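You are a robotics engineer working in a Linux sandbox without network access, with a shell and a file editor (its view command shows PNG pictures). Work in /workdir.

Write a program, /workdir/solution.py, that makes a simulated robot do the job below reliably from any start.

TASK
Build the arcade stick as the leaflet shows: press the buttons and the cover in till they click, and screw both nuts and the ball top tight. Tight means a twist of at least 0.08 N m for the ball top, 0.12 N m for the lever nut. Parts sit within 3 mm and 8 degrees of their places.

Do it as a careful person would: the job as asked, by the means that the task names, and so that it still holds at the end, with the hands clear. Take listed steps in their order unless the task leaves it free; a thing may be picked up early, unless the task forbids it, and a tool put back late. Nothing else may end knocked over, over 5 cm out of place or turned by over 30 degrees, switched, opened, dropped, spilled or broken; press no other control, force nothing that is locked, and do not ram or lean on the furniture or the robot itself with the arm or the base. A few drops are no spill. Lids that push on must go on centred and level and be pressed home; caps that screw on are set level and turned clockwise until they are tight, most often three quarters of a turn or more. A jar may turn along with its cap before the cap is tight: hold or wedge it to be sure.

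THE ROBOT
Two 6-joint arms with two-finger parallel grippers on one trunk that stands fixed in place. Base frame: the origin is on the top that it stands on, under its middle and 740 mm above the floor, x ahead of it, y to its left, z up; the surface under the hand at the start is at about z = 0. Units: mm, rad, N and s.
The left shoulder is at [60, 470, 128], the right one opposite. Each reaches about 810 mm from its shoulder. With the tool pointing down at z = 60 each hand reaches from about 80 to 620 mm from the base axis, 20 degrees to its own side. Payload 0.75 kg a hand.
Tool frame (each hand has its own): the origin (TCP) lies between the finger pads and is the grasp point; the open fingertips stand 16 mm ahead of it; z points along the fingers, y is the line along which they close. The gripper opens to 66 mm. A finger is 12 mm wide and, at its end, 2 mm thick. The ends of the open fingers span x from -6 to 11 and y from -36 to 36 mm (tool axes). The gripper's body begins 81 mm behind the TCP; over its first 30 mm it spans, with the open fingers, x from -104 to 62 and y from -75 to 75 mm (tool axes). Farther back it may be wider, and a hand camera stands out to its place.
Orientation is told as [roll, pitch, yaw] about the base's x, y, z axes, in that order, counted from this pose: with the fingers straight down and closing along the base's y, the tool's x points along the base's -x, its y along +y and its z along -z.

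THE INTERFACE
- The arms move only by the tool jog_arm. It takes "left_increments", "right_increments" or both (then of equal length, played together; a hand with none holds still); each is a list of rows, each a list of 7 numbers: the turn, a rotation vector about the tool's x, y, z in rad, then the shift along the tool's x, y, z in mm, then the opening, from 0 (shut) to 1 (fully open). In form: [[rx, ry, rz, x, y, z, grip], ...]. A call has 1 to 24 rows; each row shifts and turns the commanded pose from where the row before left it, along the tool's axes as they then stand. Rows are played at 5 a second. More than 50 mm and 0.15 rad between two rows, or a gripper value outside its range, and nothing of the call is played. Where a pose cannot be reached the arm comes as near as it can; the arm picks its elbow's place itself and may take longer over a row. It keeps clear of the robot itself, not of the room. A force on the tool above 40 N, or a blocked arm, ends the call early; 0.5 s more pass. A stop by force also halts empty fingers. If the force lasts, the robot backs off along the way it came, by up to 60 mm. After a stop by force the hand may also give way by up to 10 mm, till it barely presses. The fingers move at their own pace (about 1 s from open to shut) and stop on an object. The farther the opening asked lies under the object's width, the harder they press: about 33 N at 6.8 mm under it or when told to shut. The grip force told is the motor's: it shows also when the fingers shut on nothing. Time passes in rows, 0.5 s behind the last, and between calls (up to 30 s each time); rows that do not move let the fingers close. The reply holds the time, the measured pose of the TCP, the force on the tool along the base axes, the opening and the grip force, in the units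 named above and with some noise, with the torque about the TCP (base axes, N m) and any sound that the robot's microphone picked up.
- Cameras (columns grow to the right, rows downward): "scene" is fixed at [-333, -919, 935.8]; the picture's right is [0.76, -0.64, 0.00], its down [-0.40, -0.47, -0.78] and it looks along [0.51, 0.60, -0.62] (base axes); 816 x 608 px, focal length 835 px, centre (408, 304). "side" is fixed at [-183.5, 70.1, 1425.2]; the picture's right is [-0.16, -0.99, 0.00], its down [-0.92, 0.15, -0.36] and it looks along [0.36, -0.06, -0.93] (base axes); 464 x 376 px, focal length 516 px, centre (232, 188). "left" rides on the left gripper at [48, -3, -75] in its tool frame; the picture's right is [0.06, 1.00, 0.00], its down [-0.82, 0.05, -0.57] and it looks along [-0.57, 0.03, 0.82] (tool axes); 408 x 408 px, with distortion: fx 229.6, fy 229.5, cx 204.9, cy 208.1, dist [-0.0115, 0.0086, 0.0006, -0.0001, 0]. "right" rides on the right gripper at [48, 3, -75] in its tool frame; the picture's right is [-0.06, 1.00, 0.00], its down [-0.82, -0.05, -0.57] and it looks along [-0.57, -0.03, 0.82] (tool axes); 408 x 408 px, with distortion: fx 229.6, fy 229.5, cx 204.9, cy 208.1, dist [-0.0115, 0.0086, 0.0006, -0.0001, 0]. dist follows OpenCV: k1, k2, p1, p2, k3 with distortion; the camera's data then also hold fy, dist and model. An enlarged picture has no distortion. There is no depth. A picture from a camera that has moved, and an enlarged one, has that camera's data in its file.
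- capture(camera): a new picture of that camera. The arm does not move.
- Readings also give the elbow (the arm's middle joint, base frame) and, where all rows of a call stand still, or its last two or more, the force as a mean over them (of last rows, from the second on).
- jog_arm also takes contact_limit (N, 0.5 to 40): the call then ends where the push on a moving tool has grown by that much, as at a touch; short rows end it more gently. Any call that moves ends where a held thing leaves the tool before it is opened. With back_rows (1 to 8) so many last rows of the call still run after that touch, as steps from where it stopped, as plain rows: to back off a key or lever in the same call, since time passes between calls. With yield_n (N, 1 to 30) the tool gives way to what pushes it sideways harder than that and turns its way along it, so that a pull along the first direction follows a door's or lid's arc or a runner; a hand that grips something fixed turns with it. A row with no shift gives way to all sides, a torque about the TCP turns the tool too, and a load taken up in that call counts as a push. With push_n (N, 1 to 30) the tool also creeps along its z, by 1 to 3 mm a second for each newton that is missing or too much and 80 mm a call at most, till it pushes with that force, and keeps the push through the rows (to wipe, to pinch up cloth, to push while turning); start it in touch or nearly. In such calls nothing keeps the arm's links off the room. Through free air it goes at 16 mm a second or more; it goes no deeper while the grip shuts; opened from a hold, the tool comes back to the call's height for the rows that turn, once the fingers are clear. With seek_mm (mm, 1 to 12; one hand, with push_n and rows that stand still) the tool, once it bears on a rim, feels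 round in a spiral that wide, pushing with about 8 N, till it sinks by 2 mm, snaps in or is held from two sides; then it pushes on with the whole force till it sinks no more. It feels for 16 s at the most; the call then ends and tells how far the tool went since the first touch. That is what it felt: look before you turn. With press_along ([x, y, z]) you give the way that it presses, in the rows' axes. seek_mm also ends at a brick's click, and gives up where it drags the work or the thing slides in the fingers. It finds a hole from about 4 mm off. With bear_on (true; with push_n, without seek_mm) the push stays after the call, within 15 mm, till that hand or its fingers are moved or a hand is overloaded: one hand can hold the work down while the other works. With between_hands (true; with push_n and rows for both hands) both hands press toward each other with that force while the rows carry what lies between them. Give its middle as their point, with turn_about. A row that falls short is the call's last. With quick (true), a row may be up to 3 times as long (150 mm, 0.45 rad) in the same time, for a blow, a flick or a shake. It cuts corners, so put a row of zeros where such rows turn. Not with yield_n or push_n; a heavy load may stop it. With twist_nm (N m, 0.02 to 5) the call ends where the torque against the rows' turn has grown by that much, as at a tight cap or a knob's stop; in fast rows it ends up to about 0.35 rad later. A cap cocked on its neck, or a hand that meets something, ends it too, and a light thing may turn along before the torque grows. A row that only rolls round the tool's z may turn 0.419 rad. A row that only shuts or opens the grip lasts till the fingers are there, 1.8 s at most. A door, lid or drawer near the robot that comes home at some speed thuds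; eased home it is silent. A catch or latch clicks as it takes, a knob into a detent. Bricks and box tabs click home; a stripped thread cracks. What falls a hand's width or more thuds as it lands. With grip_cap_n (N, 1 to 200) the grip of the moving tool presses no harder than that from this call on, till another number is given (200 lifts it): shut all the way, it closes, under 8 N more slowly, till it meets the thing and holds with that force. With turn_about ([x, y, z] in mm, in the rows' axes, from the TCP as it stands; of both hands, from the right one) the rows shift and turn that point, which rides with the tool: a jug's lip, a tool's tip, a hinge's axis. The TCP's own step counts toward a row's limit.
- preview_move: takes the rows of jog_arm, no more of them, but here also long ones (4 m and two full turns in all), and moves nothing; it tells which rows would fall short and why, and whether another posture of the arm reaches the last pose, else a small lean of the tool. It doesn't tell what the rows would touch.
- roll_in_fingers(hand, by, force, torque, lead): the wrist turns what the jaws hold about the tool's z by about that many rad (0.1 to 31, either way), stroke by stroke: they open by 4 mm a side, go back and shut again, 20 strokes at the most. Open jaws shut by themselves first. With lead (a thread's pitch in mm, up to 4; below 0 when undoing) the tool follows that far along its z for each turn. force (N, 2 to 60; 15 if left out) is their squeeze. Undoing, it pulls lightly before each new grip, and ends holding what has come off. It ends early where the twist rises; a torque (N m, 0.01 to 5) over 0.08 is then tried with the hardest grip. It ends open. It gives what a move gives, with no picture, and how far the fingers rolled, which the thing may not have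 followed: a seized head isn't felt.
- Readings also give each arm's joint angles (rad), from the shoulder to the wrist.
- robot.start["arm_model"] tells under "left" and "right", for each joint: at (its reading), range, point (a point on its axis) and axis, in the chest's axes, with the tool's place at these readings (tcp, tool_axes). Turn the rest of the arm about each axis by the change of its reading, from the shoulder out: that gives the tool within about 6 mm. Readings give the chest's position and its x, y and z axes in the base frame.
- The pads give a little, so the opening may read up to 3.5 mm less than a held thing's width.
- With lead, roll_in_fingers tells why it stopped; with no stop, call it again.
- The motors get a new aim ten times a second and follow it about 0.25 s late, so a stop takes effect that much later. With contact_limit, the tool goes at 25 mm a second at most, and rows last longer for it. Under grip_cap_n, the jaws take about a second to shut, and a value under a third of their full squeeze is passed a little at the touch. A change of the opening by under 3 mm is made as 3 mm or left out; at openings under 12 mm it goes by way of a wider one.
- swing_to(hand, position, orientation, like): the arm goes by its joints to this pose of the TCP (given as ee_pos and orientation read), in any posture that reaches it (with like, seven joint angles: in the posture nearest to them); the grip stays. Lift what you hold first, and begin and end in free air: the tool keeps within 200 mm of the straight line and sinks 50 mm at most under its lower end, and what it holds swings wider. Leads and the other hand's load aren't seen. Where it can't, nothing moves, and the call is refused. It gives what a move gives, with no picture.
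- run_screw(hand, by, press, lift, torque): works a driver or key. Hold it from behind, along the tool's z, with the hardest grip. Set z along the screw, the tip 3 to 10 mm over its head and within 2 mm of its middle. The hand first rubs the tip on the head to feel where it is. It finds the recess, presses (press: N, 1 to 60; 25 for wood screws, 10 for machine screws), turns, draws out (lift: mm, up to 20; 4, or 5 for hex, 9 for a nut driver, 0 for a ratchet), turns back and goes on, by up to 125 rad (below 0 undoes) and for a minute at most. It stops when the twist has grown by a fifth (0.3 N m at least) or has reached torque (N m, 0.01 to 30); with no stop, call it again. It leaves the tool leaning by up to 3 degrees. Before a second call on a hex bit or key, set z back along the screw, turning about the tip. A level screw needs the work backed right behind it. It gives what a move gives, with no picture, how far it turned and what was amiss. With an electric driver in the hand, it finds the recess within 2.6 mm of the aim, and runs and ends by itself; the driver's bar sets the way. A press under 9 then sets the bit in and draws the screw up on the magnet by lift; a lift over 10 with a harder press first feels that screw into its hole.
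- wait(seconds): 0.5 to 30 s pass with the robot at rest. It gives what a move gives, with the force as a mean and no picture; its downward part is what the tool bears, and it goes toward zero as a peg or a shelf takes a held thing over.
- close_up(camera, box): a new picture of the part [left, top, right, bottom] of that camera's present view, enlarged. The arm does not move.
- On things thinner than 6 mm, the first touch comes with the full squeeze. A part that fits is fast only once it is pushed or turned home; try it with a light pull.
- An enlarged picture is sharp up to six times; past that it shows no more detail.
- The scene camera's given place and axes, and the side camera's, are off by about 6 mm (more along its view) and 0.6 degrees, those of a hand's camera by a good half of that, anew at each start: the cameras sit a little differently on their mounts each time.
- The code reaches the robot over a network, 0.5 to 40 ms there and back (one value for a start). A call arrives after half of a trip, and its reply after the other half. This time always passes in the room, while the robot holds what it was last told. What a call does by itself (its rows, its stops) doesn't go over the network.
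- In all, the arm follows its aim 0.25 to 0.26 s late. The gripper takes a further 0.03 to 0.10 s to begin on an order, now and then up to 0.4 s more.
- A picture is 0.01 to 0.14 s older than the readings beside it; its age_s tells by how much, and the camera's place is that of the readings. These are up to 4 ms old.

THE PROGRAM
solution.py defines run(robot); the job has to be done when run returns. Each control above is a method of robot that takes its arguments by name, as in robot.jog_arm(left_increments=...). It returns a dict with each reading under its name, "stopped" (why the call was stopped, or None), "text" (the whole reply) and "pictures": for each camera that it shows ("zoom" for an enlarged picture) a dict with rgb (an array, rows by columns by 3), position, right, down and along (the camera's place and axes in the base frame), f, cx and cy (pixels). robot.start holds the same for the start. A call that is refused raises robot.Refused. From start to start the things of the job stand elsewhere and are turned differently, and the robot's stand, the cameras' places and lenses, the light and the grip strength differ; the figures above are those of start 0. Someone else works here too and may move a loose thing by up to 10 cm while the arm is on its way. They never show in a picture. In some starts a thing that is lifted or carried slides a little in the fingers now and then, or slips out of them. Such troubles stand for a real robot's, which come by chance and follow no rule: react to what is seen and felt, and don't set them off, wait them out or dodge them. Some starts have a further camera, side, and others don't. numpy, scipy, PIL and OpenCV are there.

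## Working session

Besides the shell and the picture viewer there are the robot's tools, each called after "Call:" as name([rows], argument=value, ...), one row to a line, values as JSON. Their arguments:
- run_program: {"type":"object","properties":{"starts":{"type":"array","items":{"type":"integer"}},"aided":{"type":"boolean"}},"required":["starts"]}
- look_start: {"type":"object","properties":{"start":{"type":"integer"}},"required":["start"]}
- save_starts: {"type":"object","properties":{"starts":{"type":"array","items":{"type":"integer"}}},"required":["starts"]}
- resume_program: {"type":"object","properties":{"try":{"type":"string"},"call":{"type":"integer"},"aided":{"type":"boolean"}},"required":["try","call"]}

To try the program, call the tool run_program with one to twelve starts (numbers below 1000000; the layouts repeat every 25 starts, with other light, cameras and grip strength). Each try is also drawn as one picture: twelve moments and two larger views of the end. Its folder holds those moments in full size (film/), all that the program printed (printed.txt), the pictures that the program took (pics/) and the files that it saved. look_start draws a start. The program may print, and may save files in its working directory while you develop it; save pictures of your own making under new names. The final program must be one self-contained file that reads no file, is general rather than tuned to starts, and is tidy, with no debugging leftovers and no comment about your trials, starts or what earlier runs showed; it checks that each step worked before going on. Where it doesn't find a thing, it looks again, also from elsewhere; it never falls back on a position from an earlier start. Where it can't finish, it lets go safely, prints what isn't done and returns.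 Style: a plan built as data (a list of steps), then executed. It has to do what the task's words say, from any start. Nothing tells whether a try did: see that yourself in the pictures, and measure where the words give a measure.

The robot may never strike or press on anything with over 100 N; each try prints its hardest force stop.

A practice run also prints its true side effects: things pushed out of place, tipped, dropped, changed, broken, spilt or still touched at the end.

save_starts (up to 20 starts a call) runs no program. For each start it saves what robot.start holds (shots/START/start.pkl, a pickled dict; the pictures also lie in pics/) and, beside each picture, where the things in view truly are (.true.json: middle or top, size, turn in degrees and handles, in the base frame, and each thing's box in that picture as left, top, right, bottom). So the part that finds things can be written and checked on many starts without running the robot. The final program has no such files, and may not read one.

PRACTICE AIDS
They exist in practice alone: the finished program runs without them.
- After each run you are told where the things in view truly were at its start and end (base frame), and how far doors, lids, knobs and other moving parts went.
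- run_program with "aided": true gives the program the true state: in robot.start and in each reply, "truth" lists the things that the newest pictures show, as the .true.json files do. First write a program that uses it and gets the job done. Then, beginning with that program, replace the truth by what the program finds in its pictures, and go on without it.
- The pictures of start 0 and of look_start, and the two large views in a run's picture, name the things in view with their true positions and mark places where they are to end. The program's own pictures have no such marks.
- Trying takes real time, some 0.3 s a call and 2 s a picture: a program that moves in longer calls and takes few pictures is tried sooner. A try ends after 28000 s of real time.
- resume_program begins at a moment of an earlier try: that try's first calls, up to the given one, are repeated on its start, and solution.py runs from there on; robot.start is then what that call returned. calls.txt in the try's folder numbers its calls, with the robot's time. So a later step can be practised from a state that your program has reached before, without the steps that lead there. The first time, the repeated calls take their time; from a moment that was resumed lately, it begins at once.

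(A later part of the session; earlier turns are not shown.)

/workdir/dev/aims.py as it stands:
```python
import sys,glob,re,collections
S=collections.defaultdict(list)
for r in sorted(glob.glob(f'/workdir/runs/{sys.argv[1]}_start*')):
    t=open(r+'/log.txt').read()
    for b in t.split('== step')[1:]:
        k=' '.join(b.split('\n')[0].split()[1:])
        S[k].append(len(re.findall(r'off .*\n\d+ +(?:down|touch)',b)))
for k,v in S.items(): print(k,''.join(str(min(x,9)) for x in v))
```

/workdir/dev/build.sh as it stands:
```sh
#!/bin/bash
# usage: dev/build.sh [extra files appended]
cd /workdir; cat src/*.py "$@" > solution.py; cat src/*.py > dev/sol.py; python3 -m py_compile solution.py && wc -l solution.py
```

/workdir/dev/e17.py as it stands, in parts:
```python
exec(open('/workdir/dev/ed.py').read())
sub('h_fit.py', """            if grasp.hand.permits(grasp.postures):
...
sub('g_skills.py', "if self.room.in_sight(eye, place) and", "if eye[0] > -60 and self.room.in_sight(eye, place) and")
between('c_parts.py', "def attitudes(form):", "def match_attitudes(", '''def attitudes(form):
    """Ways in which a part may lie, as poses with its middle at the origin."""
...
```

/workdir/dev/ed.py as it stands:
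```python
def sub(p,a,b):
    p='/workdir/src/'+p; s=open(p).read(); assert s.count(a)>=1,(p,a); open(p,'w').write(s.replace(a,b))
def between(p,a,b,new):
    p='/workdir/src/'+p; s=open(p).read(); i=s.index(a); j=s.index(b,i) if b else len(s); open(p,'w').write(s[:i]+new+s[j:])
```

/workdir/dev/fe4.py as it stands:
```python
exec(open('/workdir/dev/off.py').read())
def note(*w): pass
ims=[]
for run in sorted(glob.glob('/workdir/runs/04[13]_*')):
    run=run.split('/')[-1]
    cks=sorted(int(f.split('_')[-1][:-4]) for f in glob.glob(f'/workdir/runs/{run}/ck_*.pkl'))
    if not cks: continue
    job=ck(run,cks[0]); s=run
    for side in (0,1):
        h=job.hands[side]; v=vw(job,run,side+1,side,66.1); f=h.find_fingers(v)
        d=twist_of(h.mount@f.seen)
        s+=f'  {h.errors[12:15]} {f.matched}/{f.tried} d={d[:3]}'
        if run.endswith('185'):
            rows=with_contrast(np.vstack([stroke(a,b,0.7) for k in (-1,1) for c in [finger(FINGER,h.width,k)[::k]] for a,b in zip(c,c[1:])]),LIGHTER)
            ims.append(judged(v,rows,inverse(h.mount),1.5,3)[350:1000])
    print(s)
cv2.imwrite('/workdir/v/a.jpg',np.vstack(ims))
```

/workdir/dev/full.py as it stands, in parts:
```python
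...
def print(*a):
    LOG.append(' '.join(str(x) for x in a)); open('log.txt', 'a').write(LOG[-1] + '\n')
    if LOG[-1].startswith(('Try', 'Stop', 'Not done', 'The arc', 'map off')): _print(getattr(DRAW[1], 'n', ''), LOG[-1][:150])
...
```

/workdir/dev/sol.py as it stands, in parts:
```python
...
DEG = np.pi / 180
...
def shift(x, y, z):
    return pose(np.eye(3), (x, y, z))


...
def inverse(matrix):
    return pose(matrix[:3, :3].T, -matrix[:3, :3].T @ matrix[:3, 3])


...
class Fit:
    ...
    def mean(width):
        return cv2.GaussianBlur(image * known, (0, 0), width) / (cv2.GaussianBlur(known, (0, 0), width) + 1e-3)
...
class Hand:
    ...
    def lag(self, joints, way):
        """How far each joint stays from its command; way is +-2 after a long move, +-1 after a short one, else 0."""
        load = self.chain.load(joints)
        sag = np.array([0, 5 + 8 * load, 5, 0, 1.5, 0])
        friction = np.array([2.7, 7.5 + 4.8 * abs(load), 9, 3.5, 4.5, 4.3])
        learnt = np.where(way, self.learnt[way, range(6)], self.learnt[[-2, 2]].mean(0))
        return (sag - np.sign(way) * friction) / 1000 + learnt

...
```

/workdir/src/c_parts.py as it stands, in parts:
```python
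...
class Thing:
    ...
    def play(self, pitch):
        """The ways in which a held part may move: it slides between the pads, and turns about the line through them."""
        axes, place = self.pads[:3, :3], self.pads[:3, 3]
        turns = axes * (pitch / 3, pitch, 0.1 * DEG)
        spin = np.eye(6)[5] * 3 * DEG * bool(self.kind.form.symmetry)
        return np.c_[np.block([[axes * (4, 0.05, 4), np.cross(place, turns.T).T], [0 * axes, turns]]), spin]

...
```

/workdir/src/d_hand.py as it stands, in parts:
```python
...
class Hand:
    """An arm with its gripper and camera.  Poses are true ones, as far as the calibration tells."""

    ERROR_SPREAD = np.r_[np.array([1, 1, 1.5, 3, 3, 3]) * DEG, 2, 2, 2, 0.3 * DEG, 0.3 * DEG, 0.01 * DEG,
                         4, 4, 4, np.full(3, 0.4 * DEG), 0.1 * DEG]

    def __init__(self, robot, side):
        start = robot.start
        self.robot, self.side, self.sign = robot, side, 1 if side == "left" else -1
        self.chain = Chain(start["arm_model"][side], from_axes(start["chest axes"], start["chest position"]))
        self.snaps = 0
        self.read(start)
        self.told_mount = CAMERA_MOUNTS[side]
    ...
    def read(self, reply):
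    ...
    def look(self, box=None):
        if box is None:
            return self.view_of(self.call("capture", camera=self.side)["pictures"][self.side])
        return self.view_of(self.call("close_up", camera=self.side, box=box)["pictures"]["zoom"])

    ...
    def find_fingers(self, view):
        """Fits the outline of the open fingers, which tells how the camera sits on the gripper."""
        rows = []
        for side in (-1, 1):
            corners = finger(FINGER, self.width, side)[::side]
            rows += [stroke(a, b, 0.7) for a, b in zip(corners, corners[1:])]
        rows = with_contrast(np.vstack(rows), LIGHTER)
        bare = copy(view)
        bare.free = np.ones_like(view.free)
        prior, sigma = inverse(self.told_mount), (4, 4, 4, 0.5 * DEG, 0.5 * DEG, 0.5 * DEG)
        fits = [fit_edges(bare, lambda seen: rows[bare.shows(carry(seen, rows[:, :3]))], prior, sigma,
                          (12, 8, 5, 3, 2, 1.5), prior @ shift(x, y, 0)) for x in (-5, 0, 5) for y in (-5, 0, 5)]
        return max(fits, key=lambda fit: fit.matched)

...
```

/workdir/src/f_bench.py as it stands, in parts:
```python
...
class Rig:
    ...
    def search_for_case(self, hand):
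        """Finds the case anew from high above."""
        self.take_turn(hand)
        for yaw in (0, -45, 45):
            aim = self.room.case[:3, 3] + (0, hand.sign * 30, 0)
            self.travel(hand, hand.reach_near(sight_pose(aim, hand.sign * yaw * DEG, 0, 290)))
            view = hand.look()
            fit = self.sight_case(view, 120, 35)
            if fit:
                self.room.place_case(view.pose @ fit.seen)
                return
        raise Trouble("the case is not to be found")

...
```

View /workdir/v/a.jpg

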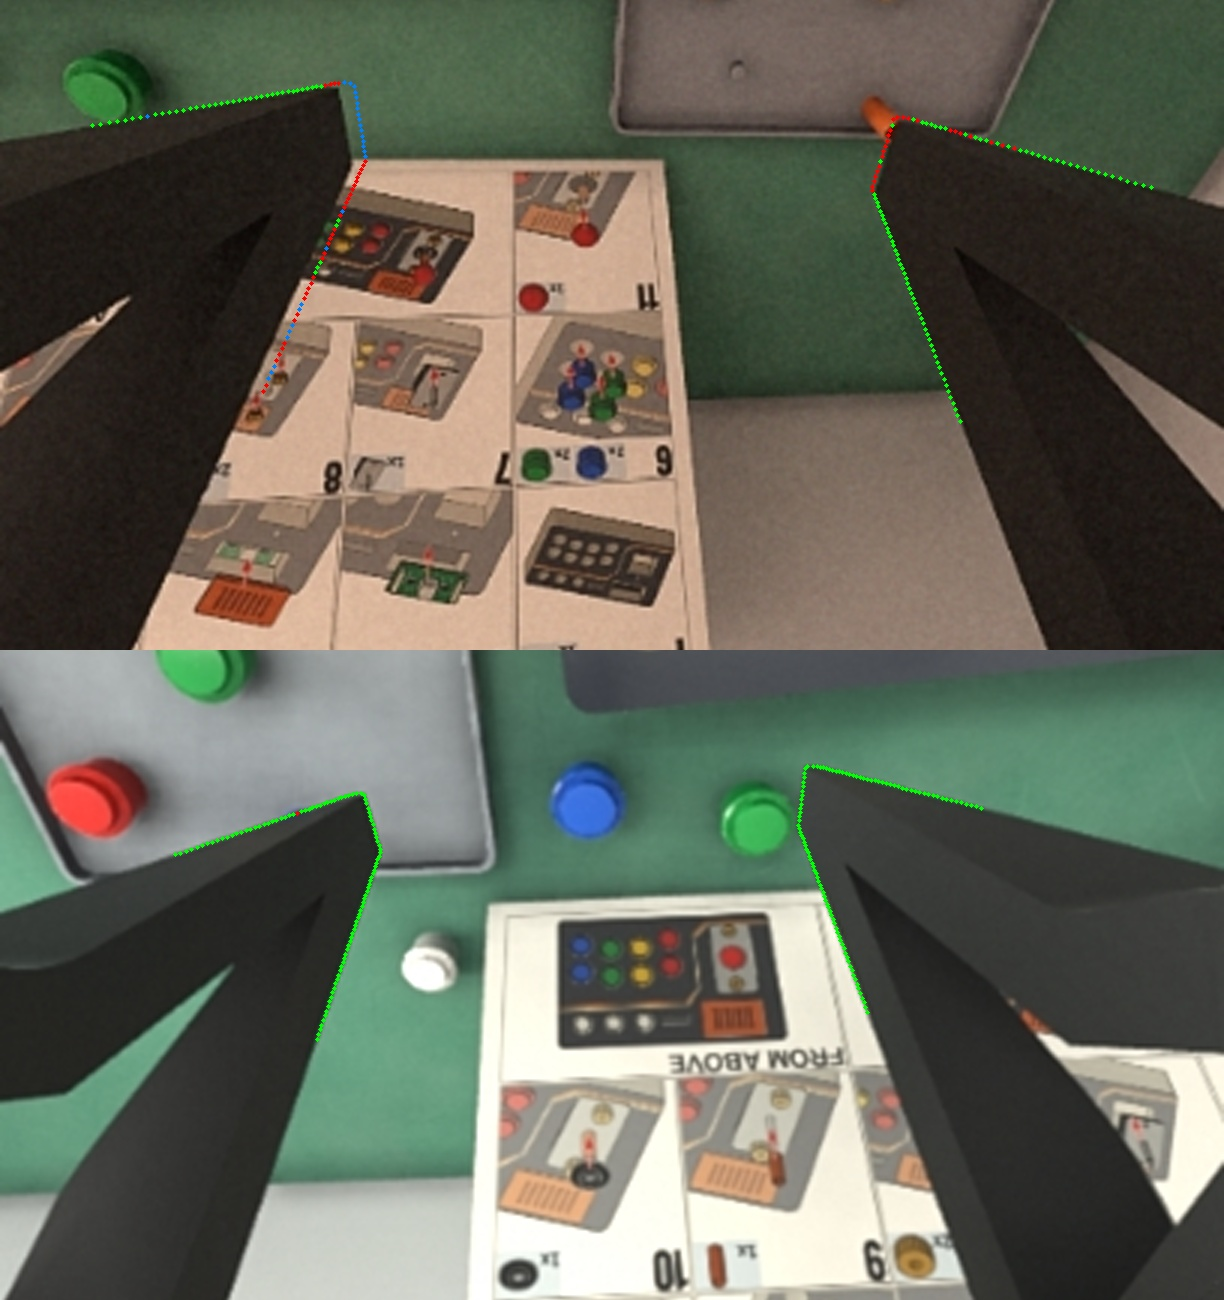

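```bash
cd /workdir; cat > dev/e18.py <<'EOF'
exec(open('/workdir/dev/ed.py').read())
sub('d_hand.py', "prior, sigma = inverse(self.told_mount), (4, 4, 4, 0.5 * DEG, 0.5 * DEG, 0.5 * DEG)", "prior, sigma = inverse(self.told_mount), (6, 6, 6, 0.5 * DEG, 0.5 * DEG, 0.5 * DEG)")
sub('d_hand.py', """(12, 8, 5, 3, 2, 1.5), prior @ shift(x, y, 0)) for x in (-5, 0, 5) for y in (-5, 0, 5)]""",
 """(12, 8, 5, 3, 2, 1.5), shift(*offset) @ prior) for offset in product((-5, 0, 5), (-5, 0, 5), (-12, -4, 4, 12))]""")
sub('d_hand.py', "4, 4, 4, np.full(3, 0.4 * DEG), 0.1 * DEG]", "4, 4, 6, np.full(3, 0.4 * DEG), 0.1 * DEG]")
sub('f_bench.py', """                view = hand.look()
                known =""", """                view = hand.look()
                if fingers[hand].share < 0.9:
                    fingers[hand] = max(fingers[hand], hand.find_fingers(view), key=lambda fit: fit.matched)
                known =""")
sub('c_parts.py', "axes * (4, 0.05, 4)", "axes * (4, 0.15, 4)")
EOF
python3 dev/e18.py; dev/build.sh; python3 dev/fe4.py | cut -c1-140 | awk '{print}' | sed 's/d=\[[^]]*\]//g' | tail -9
for s in "148 green.button.is.not" "150 does.not.go" "150 disc.has.moved" "156 do.not.get" "148 white.button.has" "134 green.button.has"; do set -- $s; echo "## $s"; grep -B14 -A6 "$2" runs/043_start$1/log.txt | cut -c1-130; done
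```

```text
2570 solution.py
043_start134  [ 1.07 -0.16  3.62] 210/210   [ 3.73 -1.71 -2.84] 208/210 
043_start146  [-0.07 -1.58 -3.5 ] 197/210   [-3.91  2.1   8.83] 205/210 
043_start147  [ 2.24 -2.69  5.7 ] 209/210   [ 0.77 -0.8   2.83] 194/210 
043_start148  [ 1.03 -1.56  1.58] 204/210   [-0.97  1.85 -2.67] 184/210 
043_start149  [-0.7  -0.48  4.35] 210/210   [-3.38  2.14 -3.63] 208/210 
043_start150  [-2.01 -1.05 -7.38] 204/210   [ 4.15 -1.84 -2.67] 195/210 
043_start156  [-0.95 -0.36 -2.68] 207/210   [-0.89 -0.73 -4.31] 201/210 
043_start157  [-2.47  3.55 -5.22] 206/210   [ 0.79  2.63 -7.74] 210/210 
043_start185  [-1.74  0.67 13.45] 204/210   [ 3.81  1.96 -6.62] 209/210 
## 148 green.button.is.not
474     case [0.07 0.01 0.19] [ 0.15 -0.07  0.07] 343 452
474   off [-0.72 -2.35  2.06]
476     case [-0.01  0.17  0.24] [ 0.19 -0.07 -0.04] 330 451
476   off [-0.97 -1.45  1.9 ]
478     case [0.03 0.2  0.32] [ 0.16 -0.05 -0.01] 346 457
478   off [-0.29 -0.79  2.29]
480     case [-0.13 -0.26  0.04] [ 0.12 -0.08 -0.01] 349 480
480   off [1.05 0.46 4.99]
482     case [0.16 0.05 0.09] [ 0.18 -0.05  0.02] 337 447
482   off [-0.3  -1.54  1.45]
483   down 11.5 [-0.15  0.95 12.6 ] [1.0, 2.4, 6.5]
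484   down 6.0 [0.05 1.27 6.91] [0.4, 3.0, 9.0]
488     case [ 0.1 -0.1  0.2] [ 0.09 -0.07 -0.05] 475 619
489   seated [-1.07 -0.56  3.46 -0.02  0.03  0.  ] 269 661 True
Trying again: the green button is not on its seat
[ck 489] trouble
493   leads 0 [[236.0, -78.0, 64.0], [233.0, -93.0, 64.0], [306.0, 27.0, 64.0]]
500     located [(145, np.float64(0.59), 175), (83, np.float64(0.45), 164), (84, np.float64(0.45), 164), (-295, np.float64(0.14), 
500     locate time 21.22
500   examined green button [235.82 -78.45  63.55] 0.61 [231.69 -93.34  41.15] 9.52 0.45 True
501   grasp right [231.69 -93.34  41.15] 8.27 45.7 0.0 True
## 150 does.not.go
524     tipped  [-0.09 -0.2   0.14 -0.53  0.18  0.16] 484 533
524     in hand [-0.02 -0.01  0.07 -0.01  0.02 -0.01] 481 529 w 32.0
524   held [-2.01 -0.73 25.57]
525     case [-0.13  0.12  0.14] [-0.07 -0.   -0.03] 525 681
527     case [ 0.1  -0.09 -0.09] [-0.04  0.07  0.04] 437 549
527   off [ 0.63 -0.7   3.61]
529     case [0.22 0.01 0.18] [ 0.    0.08 -0.03] 436 543
529   off [-0.03 -1.94  1.85]
531     case [-0.09  0.13  0.07] [-0.02  0.08 -0.  ] 432 548
531   off [1.06 0.24 4.23]
533     case [-0.27 -0.28  0.01] [-0.    0.07  0.03] 433 544
533   off [-0.01  0.69  4.27]
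534   down 11.5 [ 0.61  0.56 10.9 ] [1.3, 0.6, 2.1]
535   down 6.0 [0.88 0.49 8.86] [0.1, -4.5, 17.0]
Trying again: the green button does not go onto its seat
[ck 536] trouble
540     tipped  [-0.01 -0.09 -0.07 -0.26  0.11  0.06] 477 531
540     in hand [ 0.02 -0.   -0.08 -0.01  0.01 -0.  ] 476 530 w 32.0
540   held [-2.02 -0.74 25.59]
552     located [(114, np.float64(0.42), 176), (80, np.float64(0.4), 163), (79, np.float64(0.4), 164), (-363, np.float64(0.15), 98
552     locate time 14.51
## 150 disc.has.moved
865     case [-0.15 -0.01  0.13] [-0.01 -0.08 -0.01] 645 789
865   off [-0.43  0.07  5.1 ]
866   down 32.0 [-0.3  -0.16 31.42] [-1.2, 0.9, 4.8]
867   down 24.0 [-0.6   0.37 25.42] [-0.5, -0.3, 1.8]
868   down 16.0 [-0.21  0.05 14.47] [0.1, 0.3, 2.2]
869   down 8.0 [-0.28  0.12  8.94] [0.3, -0.5, 1.6]
870   down 0.0 [-0.59 -0.41 -1.29] [-0.6, 0.2, 5.0]
874     case [0.27 0.16 0.12] [ 0.06  0.01 -0.1 ] 521 630
875   seated [ 1.07 -1.27 -4.3  -0.01 -0.    0.  ] 138 195 True
[ck 875] step 16 done, 73 s real, clock 1550.6
== step 17 dust disc
875   grasp left [391.21 357.75   4.  ] 1.18 34 0.0 True
878     raw [-0.03  0.03  0.98 -0.04 -0.1   0.  ] 369 422
880     raw [0. 0. 0. 0. 0. 0.] 0 420
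Trying again: the dust disc has moved
[ck 880] trouble
884   leads 1 [[318.0, 352.0, 8.0], [319.0, 354.0, 4.0], [308.0, 352.0, 14.0], [519.0, 205.0, 4.0], [424.0, 378.0, 14.0]]
893     located [(275, np.float64(0.65), 178), (101, np.float64(0.46), 177), (160, np.float64(0.52), 177), (-123, np.float64(0.23)
893     locate time 8.3
893   examined dust disc [317.65 352.29   8.5 ] 0.88 [317.98 352.21   4.47] 0.1 -4.43 True
893   grasp left [317.98 352.21   4.  ] 1.03 34 0.0 True
## 156 do.not.get
539   off [ 0.49 -0.7   2.51]
541     case [ 0.21 -0.15  0.24] [-0.01  0.01 -0.05] 304 346
541   off [-0.25  0.41  2.28]
542   down 20.4 [-0.02 -0.13 18.61] [0.9, -1.4, 1.1]
543   down 13.6 [-0.34 -0.58 10.89] [0.5, -1.1, 0.8]
544   down 6.8 [-0.34 -0.99  5.61] [0.0, -0.4, 0.3]
545   down 0.0 [-0.59 -1.05 -0.51] [0.4, 0.1, 12.2]
549     case [-0.26 -0.15  0.16] [-0.01  0.02 -0.02] 382 501
550   seated [-0.82  0.67 -0.9   0.07  0.09 -0.05] 176 234 True
[ck 550] step 13 done, 75 s real, clock 933.0
== step 14 nut
550   grasp left [359.78 215.03   4.  ] 1.0 32 0.0 True
553     raw [-0.16  0.24 -0.99 -0.04  0.02  0.  ] 148 267
555     raw [ 0.11 -0.36 -0.49 -0.07 -0.09 -0.  ] 178 267
Trying again: the fingers do not get round the nut
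[ck 559] trouble
563   leads 1 [[360.0, 215.0, 10.0], [362.0, 216.0, 6.0], [360.0, 216.0, 10.0], [411.0, 242.0, 6.0]]
573     located [(99, np.float64(0.45), 179), (128, np.float64(0.48), 169), (129, np.float64(0.48), 170), (62, np.float64(0.41), 6
573     locate time 12.6
573   examined nut [360.14 215.11  10.  ] 0.79 [360.29 214.57   4.07] 1.03 -3.96 True
573   grasp left [360.29 214.57   4.  ] 1.16 32 0.0 True
## 148 white.button.has
223   off [0.8  0.05 2.99]
225     case [ 0.13  0.12 -0.25] [-0.18 -0.09  0.02] 255 307
225   off [0.63 0.12 4.98]
226   down 11.5 [-0.5   0.59  9.9 ] [-0.5, 0.2, 1.9]
227   down 6.0 [-0.97  0.16  6.  ] [-2.2, -0.5, 13.9]
231     case [ 0.23 -0.12 -0.34] [-0.12  0.01 -0.02] 321 380
232   seated [-0.95  0.21  2.8  -0.03 -0.04  0.  ] 273 530 True
238   push 9 [-0.05 -0.32  1.9 ] [1.1, 0.5, 20.0] 0
239   push 15 [-0.02 -0.69  0.97] [3.8, 1.8, 25.0] 1
[ck 240] step 3 done, 81 s real, clock 349.9
== step 4 white button
240   grasp right [ 492.58 -284.24    0.  ] 1.48 39.7 0.0 True
242     raw [ 0.02 -0.06  1.42 -0.28 -0.06 -0.  ] 304 571
244     raw [-0.33 -0.24  0.05  0.   -0.    0.  ] 0 574
Trying again: the white button has moved
[ck 244] trouble
248   leads 1 [[551.0, -285.0, 14.0], [550.0, -282.0, 14.0], [553.0, -286.0, 14.0], [642.0, -205.0, 14.0], [683.0, -331.0, 14.0]]
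256     located [(84, np.float64(0.42), 173), (47, np.float64(0.38), 172), (75, np.float64(0.41), 163), (-26, np.float64(0.33), 99
256     locate time 12.0
256   examined white button [ 551.2  -285.35   13.55] 0.73 [ 551.99 -285.04    0.21] 0.08 -2.0 True
256   grasp right [ 551.99 -285.04    0.  ] 4.34 39.7 12.0 True
## 134 green.button.has
406   off [0.55 1.25 3.08]
408     case [-0.04  0.07  0.08] [-0.04 -0.02  0.  ] 404 509
408   off [-0.22  0.03  3.11]
409   down 11.5 [ 0.09 -0.29 11.44] [0.6, 3.1, 2.8]
410   down 6.0 [ 0.13 -0.31  6.14] [1.6, 2.4, 2.9]
414     case [ 0.07 -0.34 -0.16] [-0.04 -0.05 -0.03] 566 696
415   seated [ 0.3   0.02  1.16  0.07 -0.11  0.  ] 476 663 True
419   push 9 [-0.95  0.1   0.91] [2.1, 2.9, 14.2] 0
420   push 15 [-0.85 -0.38  0.72] [5.4, 8.7, 21.7] 1
[ck 421] step 9 done, 78 s real, clock 769.8
== step 10 green button
421   grasp right [ 420.36 -333.55    4.  ] 0.92 45.7 0.0 True
423     raw [ 0.02 -0.01 -0.64 -0.01 -0.31 -0.  ] 403 702
425     raw [-0.61  0.07 -0.12  0.   -0.   -0.  ] 23 708
Trying again: the green button has moved
[ck 425] trouble
429   leads 1 [[412.0, -248.0, 18.0], [413.0, -245.0, 14.0], [410.0, -250.0, 14.0], [420.0, -230.0, 14.0]]
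439     located [(70, np.float64(0.39), 177), (-112, np.float64(0.27), 156), (54, np.float64(0.38), 165), (-327, np.float64(0.17),
439     locate time 15.57
439   examined green button [ 412.41 -247.69   17.55] 0.8 [ 411.55 -248.48    3.43] 0.12 -5.2 True
439   grasp right [ 411.55 -248.48    4.  ] 0.84 45.7 0.0 True
```

```bash
cd /workdir; awk '/== step 9/{f=1} /== step 11/{f=0} f' runs/043_start150/log.txt | grep -v "case \[\|tipped\|located\|locate" | cut -c1-110 | awk '/ off /{last=$0; next} {if(last)print last; last=""; print}' | head -90; d=runs/043_start150; e=runs/043_start148; ls $d/o05[2-3]* $e/o04[89]* $e/x05* | tr '\n' ' '
```

```text
== step 9 green button
449   grasp right [ 348.22 -308.81    4.  ] 0.57 45.7 0.0 True
452     raw [-0.02 -0.   -0.67  0.15 -0.13 -0.  ] 396 702
454     raw [ 0.38  0.12 -0.34  0.09 -0.27 -0.  ] 483 708
458   width 32.0 [-0.21  0.51 -1.25] [0.7, 0.6, 3.9]
459     in hand [-0.3  -0.19  0.13  0.02 -0.04  0.  ] 420 579 w 32.0
459   held [ 3.69 -0.02 27.72]
463     in hand [-0.04 -0.05  0.17  0.02 -0.04  0.  ] 420 579 w 32.0
463   held [ 3.68 -0.05 27.67]
468   off [-0.21 -0.21  4.07]
469   down 11.5 [-1.95 -0.02 15.01] [0.5, 1.1, 14.2]
472     in hand [ 2.61  1.11  0.86  3.36 -7.93 -0.07] 422 554 w 32.0
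472   held [ 0.81 -0.4  26.89]
483   off [-1.71 -3.1  -0.28]
484   down 11.5 [-1.98  0.56 14.89] [0.0, -0.7, 11.7]
487     in hand [ 2.7   1.17  0.86  3.47 -8.06 -0.  ] 480 530 w 32.0
487   held [-1.99 -0.72 25.67]
496   off [ 0.19 -0.95  3.26]
497   down 11.5 [-1.83  0.89 15.61] [-0.4, -6.1, 17.6]
500     in hand [ 0.05  0.02  0.12 -0.01  0.01 -0.01] 486 530 w 32.0
500   held [-2.03 -0.73 25.6 ]
507   off [-0.31  0.28  4.56]
508   down 11.5 [-1.08  1.03 10.16] [1.6, 1.7, 2.6]
509   down 6.0 [-0.72  1.22  8.95] [-1.3, -3.8, 15.9]
512     in hand [-0.01 -0.01  0.06 -0.01  0.01 -0.01] 493 530 w 32.0
512   held [-2.02 -0.73 25.59]
519   off [0.07 0.3  3.8 ]
520   down 11.5 [-1.43  0.5  10.67] [1.0, -0.6, 1.9]
521   down 6.0 [-1.43  0.11  8.61] [-3.4, -4.8, 12.4]
524     in hand [-0.02 -0.01  0.07 -0.01  0.02 -0.01] 481 529 w 32.0
524   held [-2.01 -0.73 25.57]
533   off [-0.01  0.69  4.27]
534   down 11.5 [ 0.61  0.56 10.9 ] [1.3, 0.6, 2.1]
535   down 6.0 [0.88 0.49 8.86] [0.1, -4.5, 17.0]
Trying again: the green button does not go onto its seat
[ck 536] trouble
540     in hand [ 0.02 -0.   -0.08 -0.01  0.01 -0.  ] 476 530 w 32.0
540   held [-2.02 -0.74 25.59]
552   examined green button [ 343.26 -260.77   20.17] 0.82 [ 345.64 -264.95    3.5 ] 0.04 -5.29 True
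552   grasp right [ 345.64 -264.95    4.  ] 0.6 45.7 0.0 True
554     raw [ 0.46 -0.18 -0.9   0.15 -0.28  0.  ] 434 702
556     raw [ 0.26  0.23 -0.24  0.09 -0.25 -0.  ] 494 705
561   width 32.2 [ 0.1  -0.67  0.48] [1.3, 1.4, 0.6]
562     in hand [-0.63 -0.2   0.15  0.01 -0.05 -0.  ] 438 588 w 32.2
562   held [ 3.73 -0.04 29.45]
566     in hand [-0.09 -0.05  0.34  0.01 -0.06  0.  ] 428 586 w 32.2
566   held [ 3.71 -0.08 29.33]
575   off [ 0.31 -0.28  3.57]
576   down 11.5 [-1.15 -0.37  9.89] [1.0, 0.7, 1.6]
577   down 6.0 [-0.27  0.21  4.59] [-1.7, -1.8, 1.8]
582   seated [ 0.24 -0.28  1.05  0.04 -0.14 -0.  ] 485 662 True
586   push 9 [-0.5  -1.22  1.7 ] [1.2, 4.7, 18.2] 0
587   push 15 [-0.9  -1.9   0.74] [3.3, 6.3, 23.4] 1
[ck 588] step 9 done, 379 s real, clock 951.5
== step 10 green button
589   grasp right [ 269.79 -381.64    4.  ] 0.98 45.7 0.0 True
592     raw [-0.01  0.02 -0.74  0.33  0.   -0.  ] 435 706
594     raw [ 0.11  0.22 -0.62  0.33 -0.05 -0.  ] 476 706
599   width 31.7 [ 1.   -0.13  0.04] [3.9, 1.3, -0.4]
600     in hand [ 0.16  0.39  0.27  0.03 -0.    0.  ] 426 577 w 31.7
600   held [ 3.1  -0.05 28.75]
604     in hand [ 0.02  0.02  0.06  0.06 -0.01 -0.  ] 439 574 w 31.7
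604   held [ 3.06 -0.07 28.72]
615   off [-1.74 -0.25  4.7 ]
616   down 11.5 [ 0.09  0.84 13.12] [1.7, 3.9, 6.3]
617   down 6.0 [0.84 1.36 7.38] [2.4, 6.1, 4.4]
622   seated [-0.12  0.15  1.31  0.12 -0.01  0.  ] 462 663 True
626   push 9 [-1.54 -2.04  0.69] [1.1, 5.9, 17.1] 1
[ck 627] step 10 done, 92 s real, clock 1019.1
runs/043_start148/o0480.jpg runs/043_start148/o0482.jpg runs/043_start148/o0488.jpg runs/043_start148/o0489.jpg runs/043_start148/x050016.jpg runs/043_start150/o0524.jpg runs/043_start150/o0525.jpg runs/043_start150/o0527.jpg runs/043_start150/o0529.jpg runs/043_start150/o0531.jpg runs/043_start150/o0533.jpg 
```

```bash
cd /workdir; awk '$1>=463 && $1<=535' runs/043_start150/lag.txt | cut -c1-200; awk '$1>=463 && $1<=535 && /off/' runs/043_start150/log.txt; python3 dev/aims.py 043
```

```text
465 lag right [-1  2  2  1 -2 -1] [ 1.05 -5.56 14.2  -5.16 -6.4  -2.83] [ -5.7   33.82  52.95   4.3  -83.5   -5.97] [ -4.63  -6.27  13.59  -1.28 -14.6   -5.19]
467 lag right [ 0  1 -2  1  1  1] [ 0.83 -3.8   3.61  0.52 -3.71  5.12] [  0.3    4.   -12.37   4.06   4.16   3.24] [  0.64  -2.58  21.55  -1.13 -13.92  -7.4 ]
471 lag right [ 1 -1 -2 -1  2  1] [  4.3  -18.21   4.94   1.61  -2.54   3.71] [  2.96  -2.28 -54.77  -7.02  83.97   7.91] [ -8.15  -0.38  23.03  -3.68 -16.5   -6.28]
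474 lag right [-2 -2  2  2 -2 -2] [ 2.05 -6.72 13.08  0.49 -2.85 -2.39] [ -50.49  -19.34  160.72  112.66 -237.24 -109.09] [ -6.11  -8.42  15.99  -0.95 -15.46  -4.17]
476 lag right [ 1  1 -2 -1  1  1] [ 0.98 -5.6  -0.64  2.03 -3.27 -3.93] [  1.08   6.13 -12.28  -2.97   1.05   4.97] [ -7.86  -4.27  22.84  -3.07 -14.9   -7.46]
478 lag right [ 1  1  1 -1  1  1] [ 1.43 -4.26 15.73  2.32 -1.76 -3.79] [ 1.1   5.83  1.79 -2.8   1.44  5.37] [ -7.43  -5.54  14.52  -2.38 -15.43  -8.6 ]
480 lag right [ 1  1 -2 -1  0  1] [ 0.49  0.19 -6.96  2.63  3.4  -4.11] [  0.77   3.62 -15.84  -2.55   0.66   5.  ] [-7.28 -5.49 20.75 -1.59 -0.94 -9.83]
482 lag right [ 1  0  1 -1 -1  1] [ 0.15  0.26 12.94  3.12 -3.32 -5.84] [ 0.92 -0.55  6.94 -2.92 -3.28  5.52] [ -7.24  -2.87  16.92  -0.65 -18.55 -11.58]
486 lag right [ 1 -2 -2 -2  2  2] [ 1.62 -8.3   7.62 -1.38 -0.74  2.27] [  6.32 -21.28 -50.   -15.6   78.13  13.15] [ -6.75 -10.82  23.03  -2.94 -16.73  -9.03]
489 lag right [-2 -1  2  2 -2 -2] [ -3.23 -13.16   8.51   5.26   4.85 -11.36] [ -49.65  -10.05  150.6   165.11 -232.78 -162.92] [ -7.08  -2.78  18.39   0.63 -14.    -6.57]
491 lag right [ 1  2 -1 -1 -1  2] [-2.58 -6.51  9.79  4.72  1.76 -8.43] [ 4.92 13.1  -8.01 -5.34 -4.51 14.61] [ -7.53  -8.22  16.49   0.76 -18.02 -11.43]
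493 lag right [ 1  1 -1 -1 -1  1] [-1.37 -2.7   0.68  1.97  4.1  -4.46] [ 4.62  5.46 -7.32 -4.34 -5.71  9.11] [ -7.94  -6.3   16.7    1.35 -16.79 -12.92]
495 lag right [ 1  1 -1 -1 -1  1] [-1.45  0.83 -0.05  3.08  3.65 -6.73] [ 4.13  3.36 -1.5  -4.51 -5.02  9.24] [ -8.37  -6.05  16.68   2.28 -15.7  -14.94]
499 lag right [ 1 -2 -2 -2  2  2] [ 1.74  1.2  -4.99  4.8   8.29  2.25] [  8.27 -31.11 -41.57 -36.78  71.69  49.51] [ -7.85 -10.45  21.54  -1.5  -14.33 -10.75]
502 lag right [-1  2  2  2 -2 -2] [-5.11  0.05  0.99  3.67  5.32 -7.14] [ -2.33  37.79  53.35  13.77 -89.86 -31.13] [ -6.17  -8.21  18.68   1.73 -12.41  -8.71]
504 lag right [ 1 -1  1 -1 -1  1] [ 1.24 -7.48  5.62 -5.75  4.34  4.02] [  7.24  -0.84   0.95  -3.75 -10.29   7.54] [ -7.47  -5.03  18.6    0.55 -14.39 -13.74]
506 lag right [ 1  1 -1  1 -1  0] [ 0.05 -0.43 -1.92  5.04  4.09 -4.31] [ 1.39  6.73 -5.52  3.11 -4.2   0.59] [ -7.46  -6.18  16.11   0.39 -13.17   1.57]
511 lag right [ 1 -2 -2 -2  2  2] [-1.04  4.52 -9.97  6.23 11.59 -4.35] [  8.67 -34.99 -38.39 -31.96  65.89  36.33] [ -7.77  -9.1   19.14   0.37 -11.93 -12.06]
514 lag right [ 1  2  2  2 -2 -2] [  1.61   1.42  -0.77   5.44   4.87 -12.33] [  1.1   38.36  52.5   12.04 -91.72 -24.2 ] [ -7.29  -7.78  18.45   3.36 -10.95 -11.11]
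516 lag right [ 1 -1  1 -1 -1  2] [ 0.36 -2.76 -0.95  5.6   4.85 -8.08] [ 0.98 -2.1   3.32 -5.63 -9.65 12.62] [ -7.18  -5.85  18.32   2.23 -11.71 -14.46]
518 lag right [ 1  1  0 -1 -1  1] [ 1.74 -0.13 -0.89  2.9  -1.05 -7.68] [ 1.46  3.09  0.52 -5.46 -6.53 10.49] [ -6.66  -6.22   0.9    3.1  -12.03 -16.04]
523 lag right [ 1 -2 -2 -2  2  2] [-1.71  4.64 -7.31 -2.12  6.56  3.26] [  7.52 -38.91 -31.5  -23.6   65.37  29.82] [ -7.17  -7.71  16.94  -0.27  -9.96 -13.48]
526 lag right [ 1  2  2  2 -2 -2] [ -1.33  -0.84   0.99   3.03   0.49 -11.68] [  5.49  34.28  55.38  19.3  -88.75 -27.18] [ -7.57  -8.03  18.75   4.27 -10.8  -13.51]
528 lag right [ 1  0  1 -1 -1  1] [-0.72 -0.12  4.28 -1.02  0.2   1.85] [ 2.9  -0.32  1.1  -1.07 -3.87 10.66] [ -7.78  -2.91  19.6    2.8  -11.97 -15.48]
530 lag right [ 1  0 -1  0 -1  0] [-0.14  0.75 -2.38  0.17 -0.37  1.83] [ 2.69 -0.49 -4.68 -0.53 -0.96  0.44] [ -7.83  -2.68  15.39  -4.92 -12.08   2.12]
532 lag right [ 1  0  1  0 -1  0] [ 3.22  0.21 -3.16 -1.01 -0.01  4.96] [ 1.95 -0.05  2.51 -0.02 -0.78 -0.17] [ -6.86  -2.62  18.66  -5.22 -12.08   3.61]
466   off [-0.53 -3.01  1.76]
468   off [-0.21 -0.21  4.07]
475   off [-1.74 -3.01  2.53]
477   off [0.58 1.04 6.56]
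479   off [-2.46 -4.2   0.44]
481   off [0.67 1.5  5.3 ]
483   off [-1.71 -3.1  -0.28]
490   off [-0.49 -2.78  6.5 ]
492   off [-0.7  -3.11  3.47]
494   off [ 0.18 -1.35  4.42]
496   off [ 0.19 -0.95  3.26]
503   off [ 1.03 -2.23  3.22]
505   off [-0.53 -2.43  4.32]
507   off [-0.31  0.28  4.56]
515   off [-1.02 -0.18  3.49]
517   off [-0.78 -0.41  4.91]
519   off [0.07 0.3  3.8 ]
527   off [ 0.63 -0.7   3.61]
529   off [-0.03 -1.94  1.85]
531   off [1.06 0.24 4.23]
533   off [-0.01  0.69  4.27]Traceback (most recent call last):
  File "/workdir/dev/aims.py", line 4, in <module>
    t=open(r+'/log.txt').read()
      ~~~~^^^^^^^^^^^^^^
FileNotFoundError: [Errno 2] No such file or directory: '/workdir/runs/043_start133/log.txt'
```

```bash
cd /workdir; cat > dev/lg.py <<'EOF'
import re,glob,sys,numpy as np
np.set_printoptions(precision=0,suppress=True,linewidth=200)
for r in sorted(glob.glob('/workdir/runs/043_*/lag.txt')):
    print(r.split('/')[-2])
    rows=[]
    for l in open(r):
        w=l.split(); a=[np.array(x.split(),float) for x in re.findall(r'\[([^\]]*)\]',l)]
        if w[0].isdigit(): rows.append((int(w[0]),w[2],*a))
    for side in ('right','left'):
        rs=[x for x in rows if x[1]==side]
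        out=[]
        for k in range(0,len(rs)-10,max(len(rs)//4,1)):
            c=rs[k:k+max(len(rs)//4,1)]
            out.append(f"{c[0][0]}: {np.mean([x[5]+0.7*x[3] for x in c],0)}")
        print('  ',side,' '.join(out), 'sd',np.std([x[3] for x in rs],0))
EOF
python3 dev/lg.py; grep -c swing_to runs/043_start*/trace.txt; grep "swing_to\|stop=[^N]" runs/043_start150/trace.txt | cut -c1-220 | head; awk '$3>=430 && $3<=470' runs/043_start150/trace.txt | cut -c1-200
```

```text
043_start133
   right  sd nan
   left  sd nan
043_start134
   right 171: [ 2.  2. -4.  1.  1.  3.] 253: [-1.  2. -1.  2. -2. -2.] 339: [-3. -1.  2.  4. -3. -5.] 450: [-2.  0. -0.  4. -1. -3.] sd [2. 4. 5. 3. 4. 4.]
   left 107: [-2. -0.  1.  0. -6.  1.] 365: [-1. -1.  2.  2. -4. -0.] 588: [-1.  1. -1.  1. -1. -1.] 719: [ 2.  2. -2.  1. -1.  2.] sd [3. 3. 4. 2. 4. 4.]
043_start136
   right  sd nan
   left  sd nan
043_start146
   right 161: [-1. -6.  7. -0. -1. -0.] 266: [-0. -6.  6. -2. -3.  1.] 385: [ 4. -4. -1. -1.  2.  5.] 494: [ 3. -4. -4. -1.  3.  5.] sd [3. 4. 6. 3. 5. 4.]
   left 105: [-1. -2. -0. -1.  1. -0.] 614: [-0.  0. -2. -2.  5. -1.] 710: [-2. -0. -1. -4. -0. -0.] 801: [-1. -2. -1. -3.  2.  0.] sd [2. 3. 5. 3. 5. 3.]
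043_start147
   right 163: [ 1. -2.  7.  3. -7.  1.] 259: [ 2. -1.  7.  4. -6. -1.] 356: [ 2. -2.  5.  3. -4. -2.] 455: [ 0. -1.  4.  3. -5. -5.] sd [2. 3. 4. 3. 4. 4.]
   left 105: [ 1.  2. -4. -2.  1.  3.] 162: [ 0.  4. -3. -1. -1.  2.] 612: [-1. -0. -1.  0. -1. -1.] 755: [ 0. -1.  2.  1. -4.  1.] sd [2. 3. 5. 2. 4. 4.]
043_start148
   right 179: [ 1. -1.  6. -2. -5.  2.] 289: [-0.  1.  7. -3. -9. -2.] 394: [ -2.   1.   8.  -4. -12.  -5.] 502: [ -2.   5.   4.  -5. -11.  -4.] sd [2. 5. 7. 2. 5. 4.]
   left 105: [-2. -1. -1.  1. -0. -2.] 177: [-2. -0. -0.  0. -2. -2.] 716: [-1. -3.  4. -0. -3. -1.] 823: [ 1. -7. 10.  1. -5. -2.] sd [2. 3. 5. 2. 4. 4.]
043_start149
   right 159: [ 0. -3.  0.  0.  1.  2.] 238: [ 1.  0. -5.  3.  3.  2.] 351: [-2.  1. -7.  6.  6. -3.] 429: [ -0.   1. -10.   8.   7.  -1.] sd [2. 3. 4. 3. 4. 4.]
   left 106: [ 0. -1.  2. -2. -2. -0.] 272: [ 1. -4. 10. -4. -9.  1.] 554: [-0. -2.  5. -2. -4. -1.] 681: [-2. -2.  2. -1. -2. -3.] sd [2. 3. 6. 3. 5. 4.]
043_start150
   right 157: [-1. -1.  6. -2. -8.  0.] 276: [ -5.  -2.  12.  -3. -11.  -3.] 444: [ -7.  -6.  17.  -1. -12. -10.] 568: [ -7.  -8.  17.  -3. -11.  -7.] sd [3. 5. 6. 3. 5. 5.]
   left 105: [ 0.  2. -3. -1. -0.  2.] 350: [ 0.  1. -1. -4. -2.  3.] 745: [-1. -1.  1. -2. -2. -0.] 883: [ 1. -2.  2. -2. -1.  1.] sd [2. 4. 7. 2. 5. 4.]
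043_start155
   right  sd nan
   left  sd nan
043_start156
   right 166: [ 0. -2.  2. -0. -2.  1.] 246: [-1. -2.  2.  1. -5. -0.] 364: [-1. -4.  2.  2. -2. -0.] 446: [-2. -6.  2.  4. -1.  2.] sd [2. 4. 5. 3. 5. 4.]
   left 107: [ 2. -1. -3. -0.  3.  2.] 336: [ 3. -3. -2. -0.  3.  3.] 567: [ 3. -3.  1. -3.  1.  3.] 717: [-1. -3.  2. -2. -2.  2.] sd [3. 4. 6. 2. 5. 4.]
043_start157
   right 162: [ 0. -1.  5. -0. -6.  2.] 262: [ 8. -0.  3. -3. -5. 12.] 364: [11. -0.  6. -3. -8. 15.] 460: [ 7. -4. 10. -4. -9. 14.] sd [4. 6. 7. 2. 5. 5.]
   left 105: [ 3. -3.  1. -1. -1.  3.] 553: [ 2. -4.  2.  0.  1.  2.] 647: [ 1. -2.  3. -2. -4.  0.] 740: [-2. -1.  4. -1. -5. -2.] sd [3. 3. 4. 3. 4. 5.]
043_start185
   right 174: [ 0. -9.  9. -0. -3. -2.] 271: [  2. -11.   7.  -4.  -0.   2.] 380: [  2. -12.  10.  -5.  -5.   1.] 488: [-3. -3. -1.  1.  1. -6.] sd [4. 6. 7. 4. 5. 5.]
   left 106: [-2. -0. -4.  1.  3. -3.] 580: [-1. -4.  2. -0. -1. -1.] 742: [ 0.  0. -2.  0.  1.  1.] 858: [ 3.  1. -2. -0. -0.  1.] sd [2. 3. 4. 3. 4. 4.]
runs/043_start133/trace.txt:2
runs/043_start134/trace.txt:5
runs/043_start136/trace.txt:2
runs/043_start146/trace.txt:5
runs/043_start147/trace.txt:5
runs/043_start148/trace.txt:5
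runs/043_start149/trace.txt:5
runs/043_start150/trace.txt:5
runs/043_start155/trace.txt:2
runs/043_start156/trace.txt:5
runs/043_start157/trace.txt:5
runs/043_start185/trace.txt:5
[0.1+0.6s c=1.0] 3 swing_to right rows=0 p=[335.2, -250.0, 276.4] F=[0.6, 0.8, 0.8] w=66.0 g=0.0 stop=None []
[0.0+0.7s c=3.9] 5 swing_to left rows=0 p=[342.3, 90.5, 229.8] F=[-1.8, 2.1, -1.6] w=66.0 g=0.1 stop=None []
[0.0+5.5s c=1337.3] 774 jog_arm left rows=16 p=[264.4, 71.0, 71.5] F=[0.3, 0.2, 2.0] w=17.5 g=33.1 stop=stopped in row 6 (left hand): the torque grew by the amount asked; the commanded pose is now the measured one ["left
[0.5+1.3s c=1357.4] 790 swing_to left rows=0 p=[264.2, 70.4, 109.4] F=[0.0, -2.2, -0.2] w=27.6 g=0.0 stop=None []
[0.0+10.6s c=1495.1] 841 jog_arm left rows=16 p=[186.3, 70.1, 70.0] F=[0.2, -1.4, 1.3] w=18.6 g=32.7 stop=stopped in row 16 (left hand): the torque grew by the amount asked; the commanded pose is now the measured one ["l
[0.0+0.9s c=1506.2] 849 swing_to left rows=0 p=[186.2, 69.3, 106.7] F=[1.5, -1.7, 0.6] w=27.6 g=0.0 stop=None []
[0.0+10.4s c=1802.6] 980 jog_arm left rows=12 p=[225.4, 70.9, 107.0] F=[-1.6, 2.1, 5.5] w=33.1 g=32.9 stop=stopped in row 12 (left hand): the torque grew by the amount asked; the commanded pose is now the measured one ["
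[0.1+0.8s c=1827.5] 999 swing_to left rows=0 p=[225.6, 69.1, 170.0] F=[0.6, -0.4, -1.3] w=43.5 g=0.2 stop=None []
[0.1+2.1s c=664.2] 430 jog_arm right rows=6 p=[200.0, -56.7, 80.4] F=[0.5, 1.7, 6.2] w=31.7 g=32.9 stop=None ["right joints allow a turn about the tool's z of: [5.061, -0.873]"]
[0.0+1.2s c=None] 431 capture {'camera': 'right'}
[0.2+4.0s c=666.9] 432 jog_arm right rows=6 p=[199.8, -54.0, 84.9] F=[-1.2, -3.3, -0.4] w=31.7 g=32.6 stop=None ["right joints allow a turn about the tool's z of: [5.061, -0.873]"]
[0.0+0.8s c=None] 433 capture {'camera': 'right'}
[0.1+3.1s c=669.1] 434 jog_arm right rows=6 p=[199.7, -56.8, 80.3] F=[0.9, 3.5, 2.9] w=31.7 g=32.8 stop=None ["right joints allow a turn about the tool's z of: [5.236, -0.873]"]
[0.0+0.9s c=None] 435 capture {'camera': 'right'}
[0.1+3.7s c=671.5] 436 jog_arm right rows=6 p=[200.9, -52.8, 75.5] F=[0.1, 0.7, 1.6] w=31.7 g=33.3 stop=None ["right joints allow a turn about the tool's z of: [5.061, -0.873]"]
[0.0+3.8s c=673.4] 437 jog_arm right rows=6 p=[201.2, -53.4, 70.7] F=[0.5, 5.3, 4.0] w=31.7 g=33.2 stop=None ["right joints allow a turn about the tool's z of: [5.236, -0.873]"]
[0.0+2.1s c=674.4] 438 jog_arm right rows=1 p=[201.4, -54.7, 69.3] F=[-2.1, 0.0, 4.1] w=40.5 g=0.1 stop=None ["right joints allow a turn about the tool's z of: [5.236, -0.873]"]
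[0.0+2.7s c=676.8] 439 jog_arm right rows=8 p=[200.5, -56.6, 110.3] F=[-0.4, -0.4, -3.0] w=40.7 g=0.1 stop=None ["right joints allow a turn about the tool's z of: [5.236, -0.873]"]
[0.0+1.6s c=678.8] 440 jog_arm right rows=6 p=[205.0, -53.2, 108.6] F=[-2.0, -4.9, -0.9] w=65.8 g=0.1 stop=None ["right joints allow a turn about the tool's z of: [5.236, -0.873]"]
[0.0+1.1s c=None] 441 capture {'camera': 'right'}
[0.1+1.1s c=None] 442 close_up {'camera': 'right', 'box': [84, 10, 324, 250]}
[0.5+1.8s c=682.0] 443 jog_arm right rows=1 p=[205.2, -53.0, 108.1] F=[-0.5, -1.0, 0.2] w=0.0 g=23.4 stop=None ["right joints allow a turn about the tool's z of: [5.236, -0.873]"]
[0.0+1.5s c=684.0] 444 jog_arm right rows=6 p=[200.2, -56.4, 84.0] F=[0.1, 1.0, 1.8] w=0.0 g=22.9 stop=None ["right joints allow a turn about the tool's z of: [5.236, -0.873]"]
[0.0+1.6s c=685.9] 445 jog_arm right rows=6 p=[202.0, -55.6, 85.0] F=[-2.1, -4.5, -1.2] w=0.0 g=22.4 stop=None ["right joints allow a turn about the tool's z of: [5.236, -0.873]"]
[0.0+1.4s c=687.8] 446 jog_arm right rows=6 p=[201.2, -54.7, 85.2] F=[-0.6, -1.6, -1.1] w=0.0 g=22.9 stop=None ["right joints allow a turn about the tool's z of: [5.236, -0.873]"]
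[0.0+2.9s c=689.9] 447 jog_arm right rows=7 p=[200.1, -57.3, 78.9] F=[-0.6, -4.4, 13.8] w=0.0 g=23.3 stop=None ["right joints allow a turn about the tool's z of: [5.236, -0.873]"]
[0.0+3.1s c=691.4] 448 jog_arm right rows=4 p=[200.2, -58.1, 78.0] F=[2.0, 9.4, 17.8] w=0.0 g=23.0 stop=None ["right joints allow a turn about the tool's z of: [5.061, -0.873]", 'heard: snap']
[0.0+2.4s c=693.3] 449 jog_arm right rows=6 p=[201.8, -54.2, 104.0] F=[-1.1, -0.5, -2.7] w=0.0 g=23.3 stop=None ["right joints allow a turn about the tool's z of: [5.236, -0.873]"]
[3.2+5.3s c=702.1] 450 jog_arm right rows=24 p=[317.3, -194.7, 101.8] F=[4.2, 4.1, -0.5] w=66.0 g=0.0 stop=None ["right joints allow a turn about the tool's z of: [3.84, -2.094]"]
[0.0+3.2s c=706.2] 451 jog_arm right rows=17 p=[351.2, -309.1, 102.5] F=[4.5, 2.5, -0.7] w=66.0 g=0.0 stop=None ["right joints allow a turn about the tool's z of: [2.967, -2.967]"]
[0.0+0.7s c=None] 452 close_up {'camera': 'right', 'box': [84, 10, 324, 250]}
[0.5+1.9s c=709.1] 453 jog_arm right rows=7 p=[349.4, -310.2, 58.2] F=[0.9, 0.0, 2.2] w=46.0 g=0.1 stop=None ["right joints allow a turn about the tool's z of: [2.967, -2.967]"]
[0.0+0.6s c=None] 454 close_up {'camera': 'right', 'box': [84, 10, 324, 250]}
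[0.2+1.7s c=711.6] 455 jog_arm right rows=7 p=[349.8, -309.3, 31.8] F=[1.7, 0.3, 1.3] w=46.0 g=0.1 stop=None ["right joints allow a turn about the tool's z of: [2.967, -2.967]"]
[0.0+1.5s c=713.5] 456 jog_arm right rows=6 p=[350.8, -308.7, 35.9] F=[0.6, 0.8, -3.1] w=46.0 g=0.1 stop=None ["right joints allow a turn about the tool's z of: [2.967, -2.967]"]
[0.0+1.5s c=715.5] 457 jog_arm right rows=6 p=[349.4, -307.5, 32.4] F=[-0.1, -0.1, 0.7] w=46.0 g=0.1 stop=None ["right joints allow a turn about the tool's z of: [2.967, -2.967]"]
[0.0+1.3s c=716.8] 458 jog_arm right rows=1 p=[349.2, -307.6, 32.3] F=[0.7, 0.6, 3.9] w=32.0 g=33.0 stop=None ["right joints allow a turn about the tool's z of: [2.967, -2.967]"]
[0.0+0.9s c=None] 459 close_up {'camera': 'right', 'box': [84, 28, 324, 268]}
[1.8+4.9s c=721.2] 460 jog_arm right rows=7 p=[353.3, -308.0, 79.2] F=[0.1, 0.1, -3.0] w=32.0 g=32.6 stop=None ["right joints allow a turn about the tool's z of: [2.967, -2.967]"]
[0.5+6.1s c=727.1] 461 jog_arm right rows=24 p=[248.6, -96.9, 112.0] F=[-2.2, -4.0, -0.1] w=32.0 g=33.3 stop=None ["right joints allow a turn about the tool's z of: [0.524, -5.411]"]
[0.0+1.3s c=728.1] 462 jog_arm right rows=1 p=[246.3, -94.9, 112.9] F=[-1.8, -4.0, -1.9] w=32.0 g=32.6 stop=None ["right joints allow a turn about the tool's z of: [0.524, -5.411]"]
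[0.0+0.8s c=None] 463 close_up {'camera': 'right', 'box': [84, 28, 324, 268]}
[0.7+1.6s c=None] 464 capture {'camera': 'right'}
[0.1+2.7s c=731.6] 465 jog_arm right rows=7 p=[247.3, -98.9, 82.1] F=[0.5, 0.2, 1.8] w=32.0 g=32.9 stop=None ["right joints allow a turn about the tool's z of: [0.524, -5.411]"]
[0.0+1.0s c=None] 466 capture {'camera': 'right'}
[0.6+3.5s c=734.5] 467 jog_arm right rows=6 p=[247.5, -96.0, 84.4] F=[-2.4, -4.1, -1.3] w=32.0 g=32.8 stop=None ["right joints allow a turn about the tool's z of: [0.524, -5.411]"]
[0.0+0.7s c=None] 468 capture {'camera': 'right'}
[0.1+4.0s c=737.0] 469 jog_arm right rows=7 p=[246.3, -95.9, 78.4] F=[0.5, 1.1, 14.2] w=32.0 g=33.6 stop=None ["right joints allow a turn about the tool's z of: [0.524, -5.411]"]
[0.0+3.2s c=738.9] 470 jog_arm right rows=6 p=[248.4, -95.9, 94.1] F=[0.0, -0.4, -3.5] w=32.0 g=33.1 stop=None ["right joints allow a turn about the tool's z of: [0.524, -5.411]"]
numpy/_core/_methods.py:222: RuntimeWarning: Degrees of freedom <= 0 for slice
  ret = _var(a, axis=axis, dtype=dtype, out=out, ddof=ddof,
numpy/_core/_methods.py:180: RuntimeWarning: invalid value encountered in divide
  arrmean = um.true_divide(arrmean, div, out=arrmean,
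numpy/_core/_methods.py:214: RuntimeWarning: invalid value encountered in scalar divide
  ret = ret.dtype.type(ret / rcount)
```

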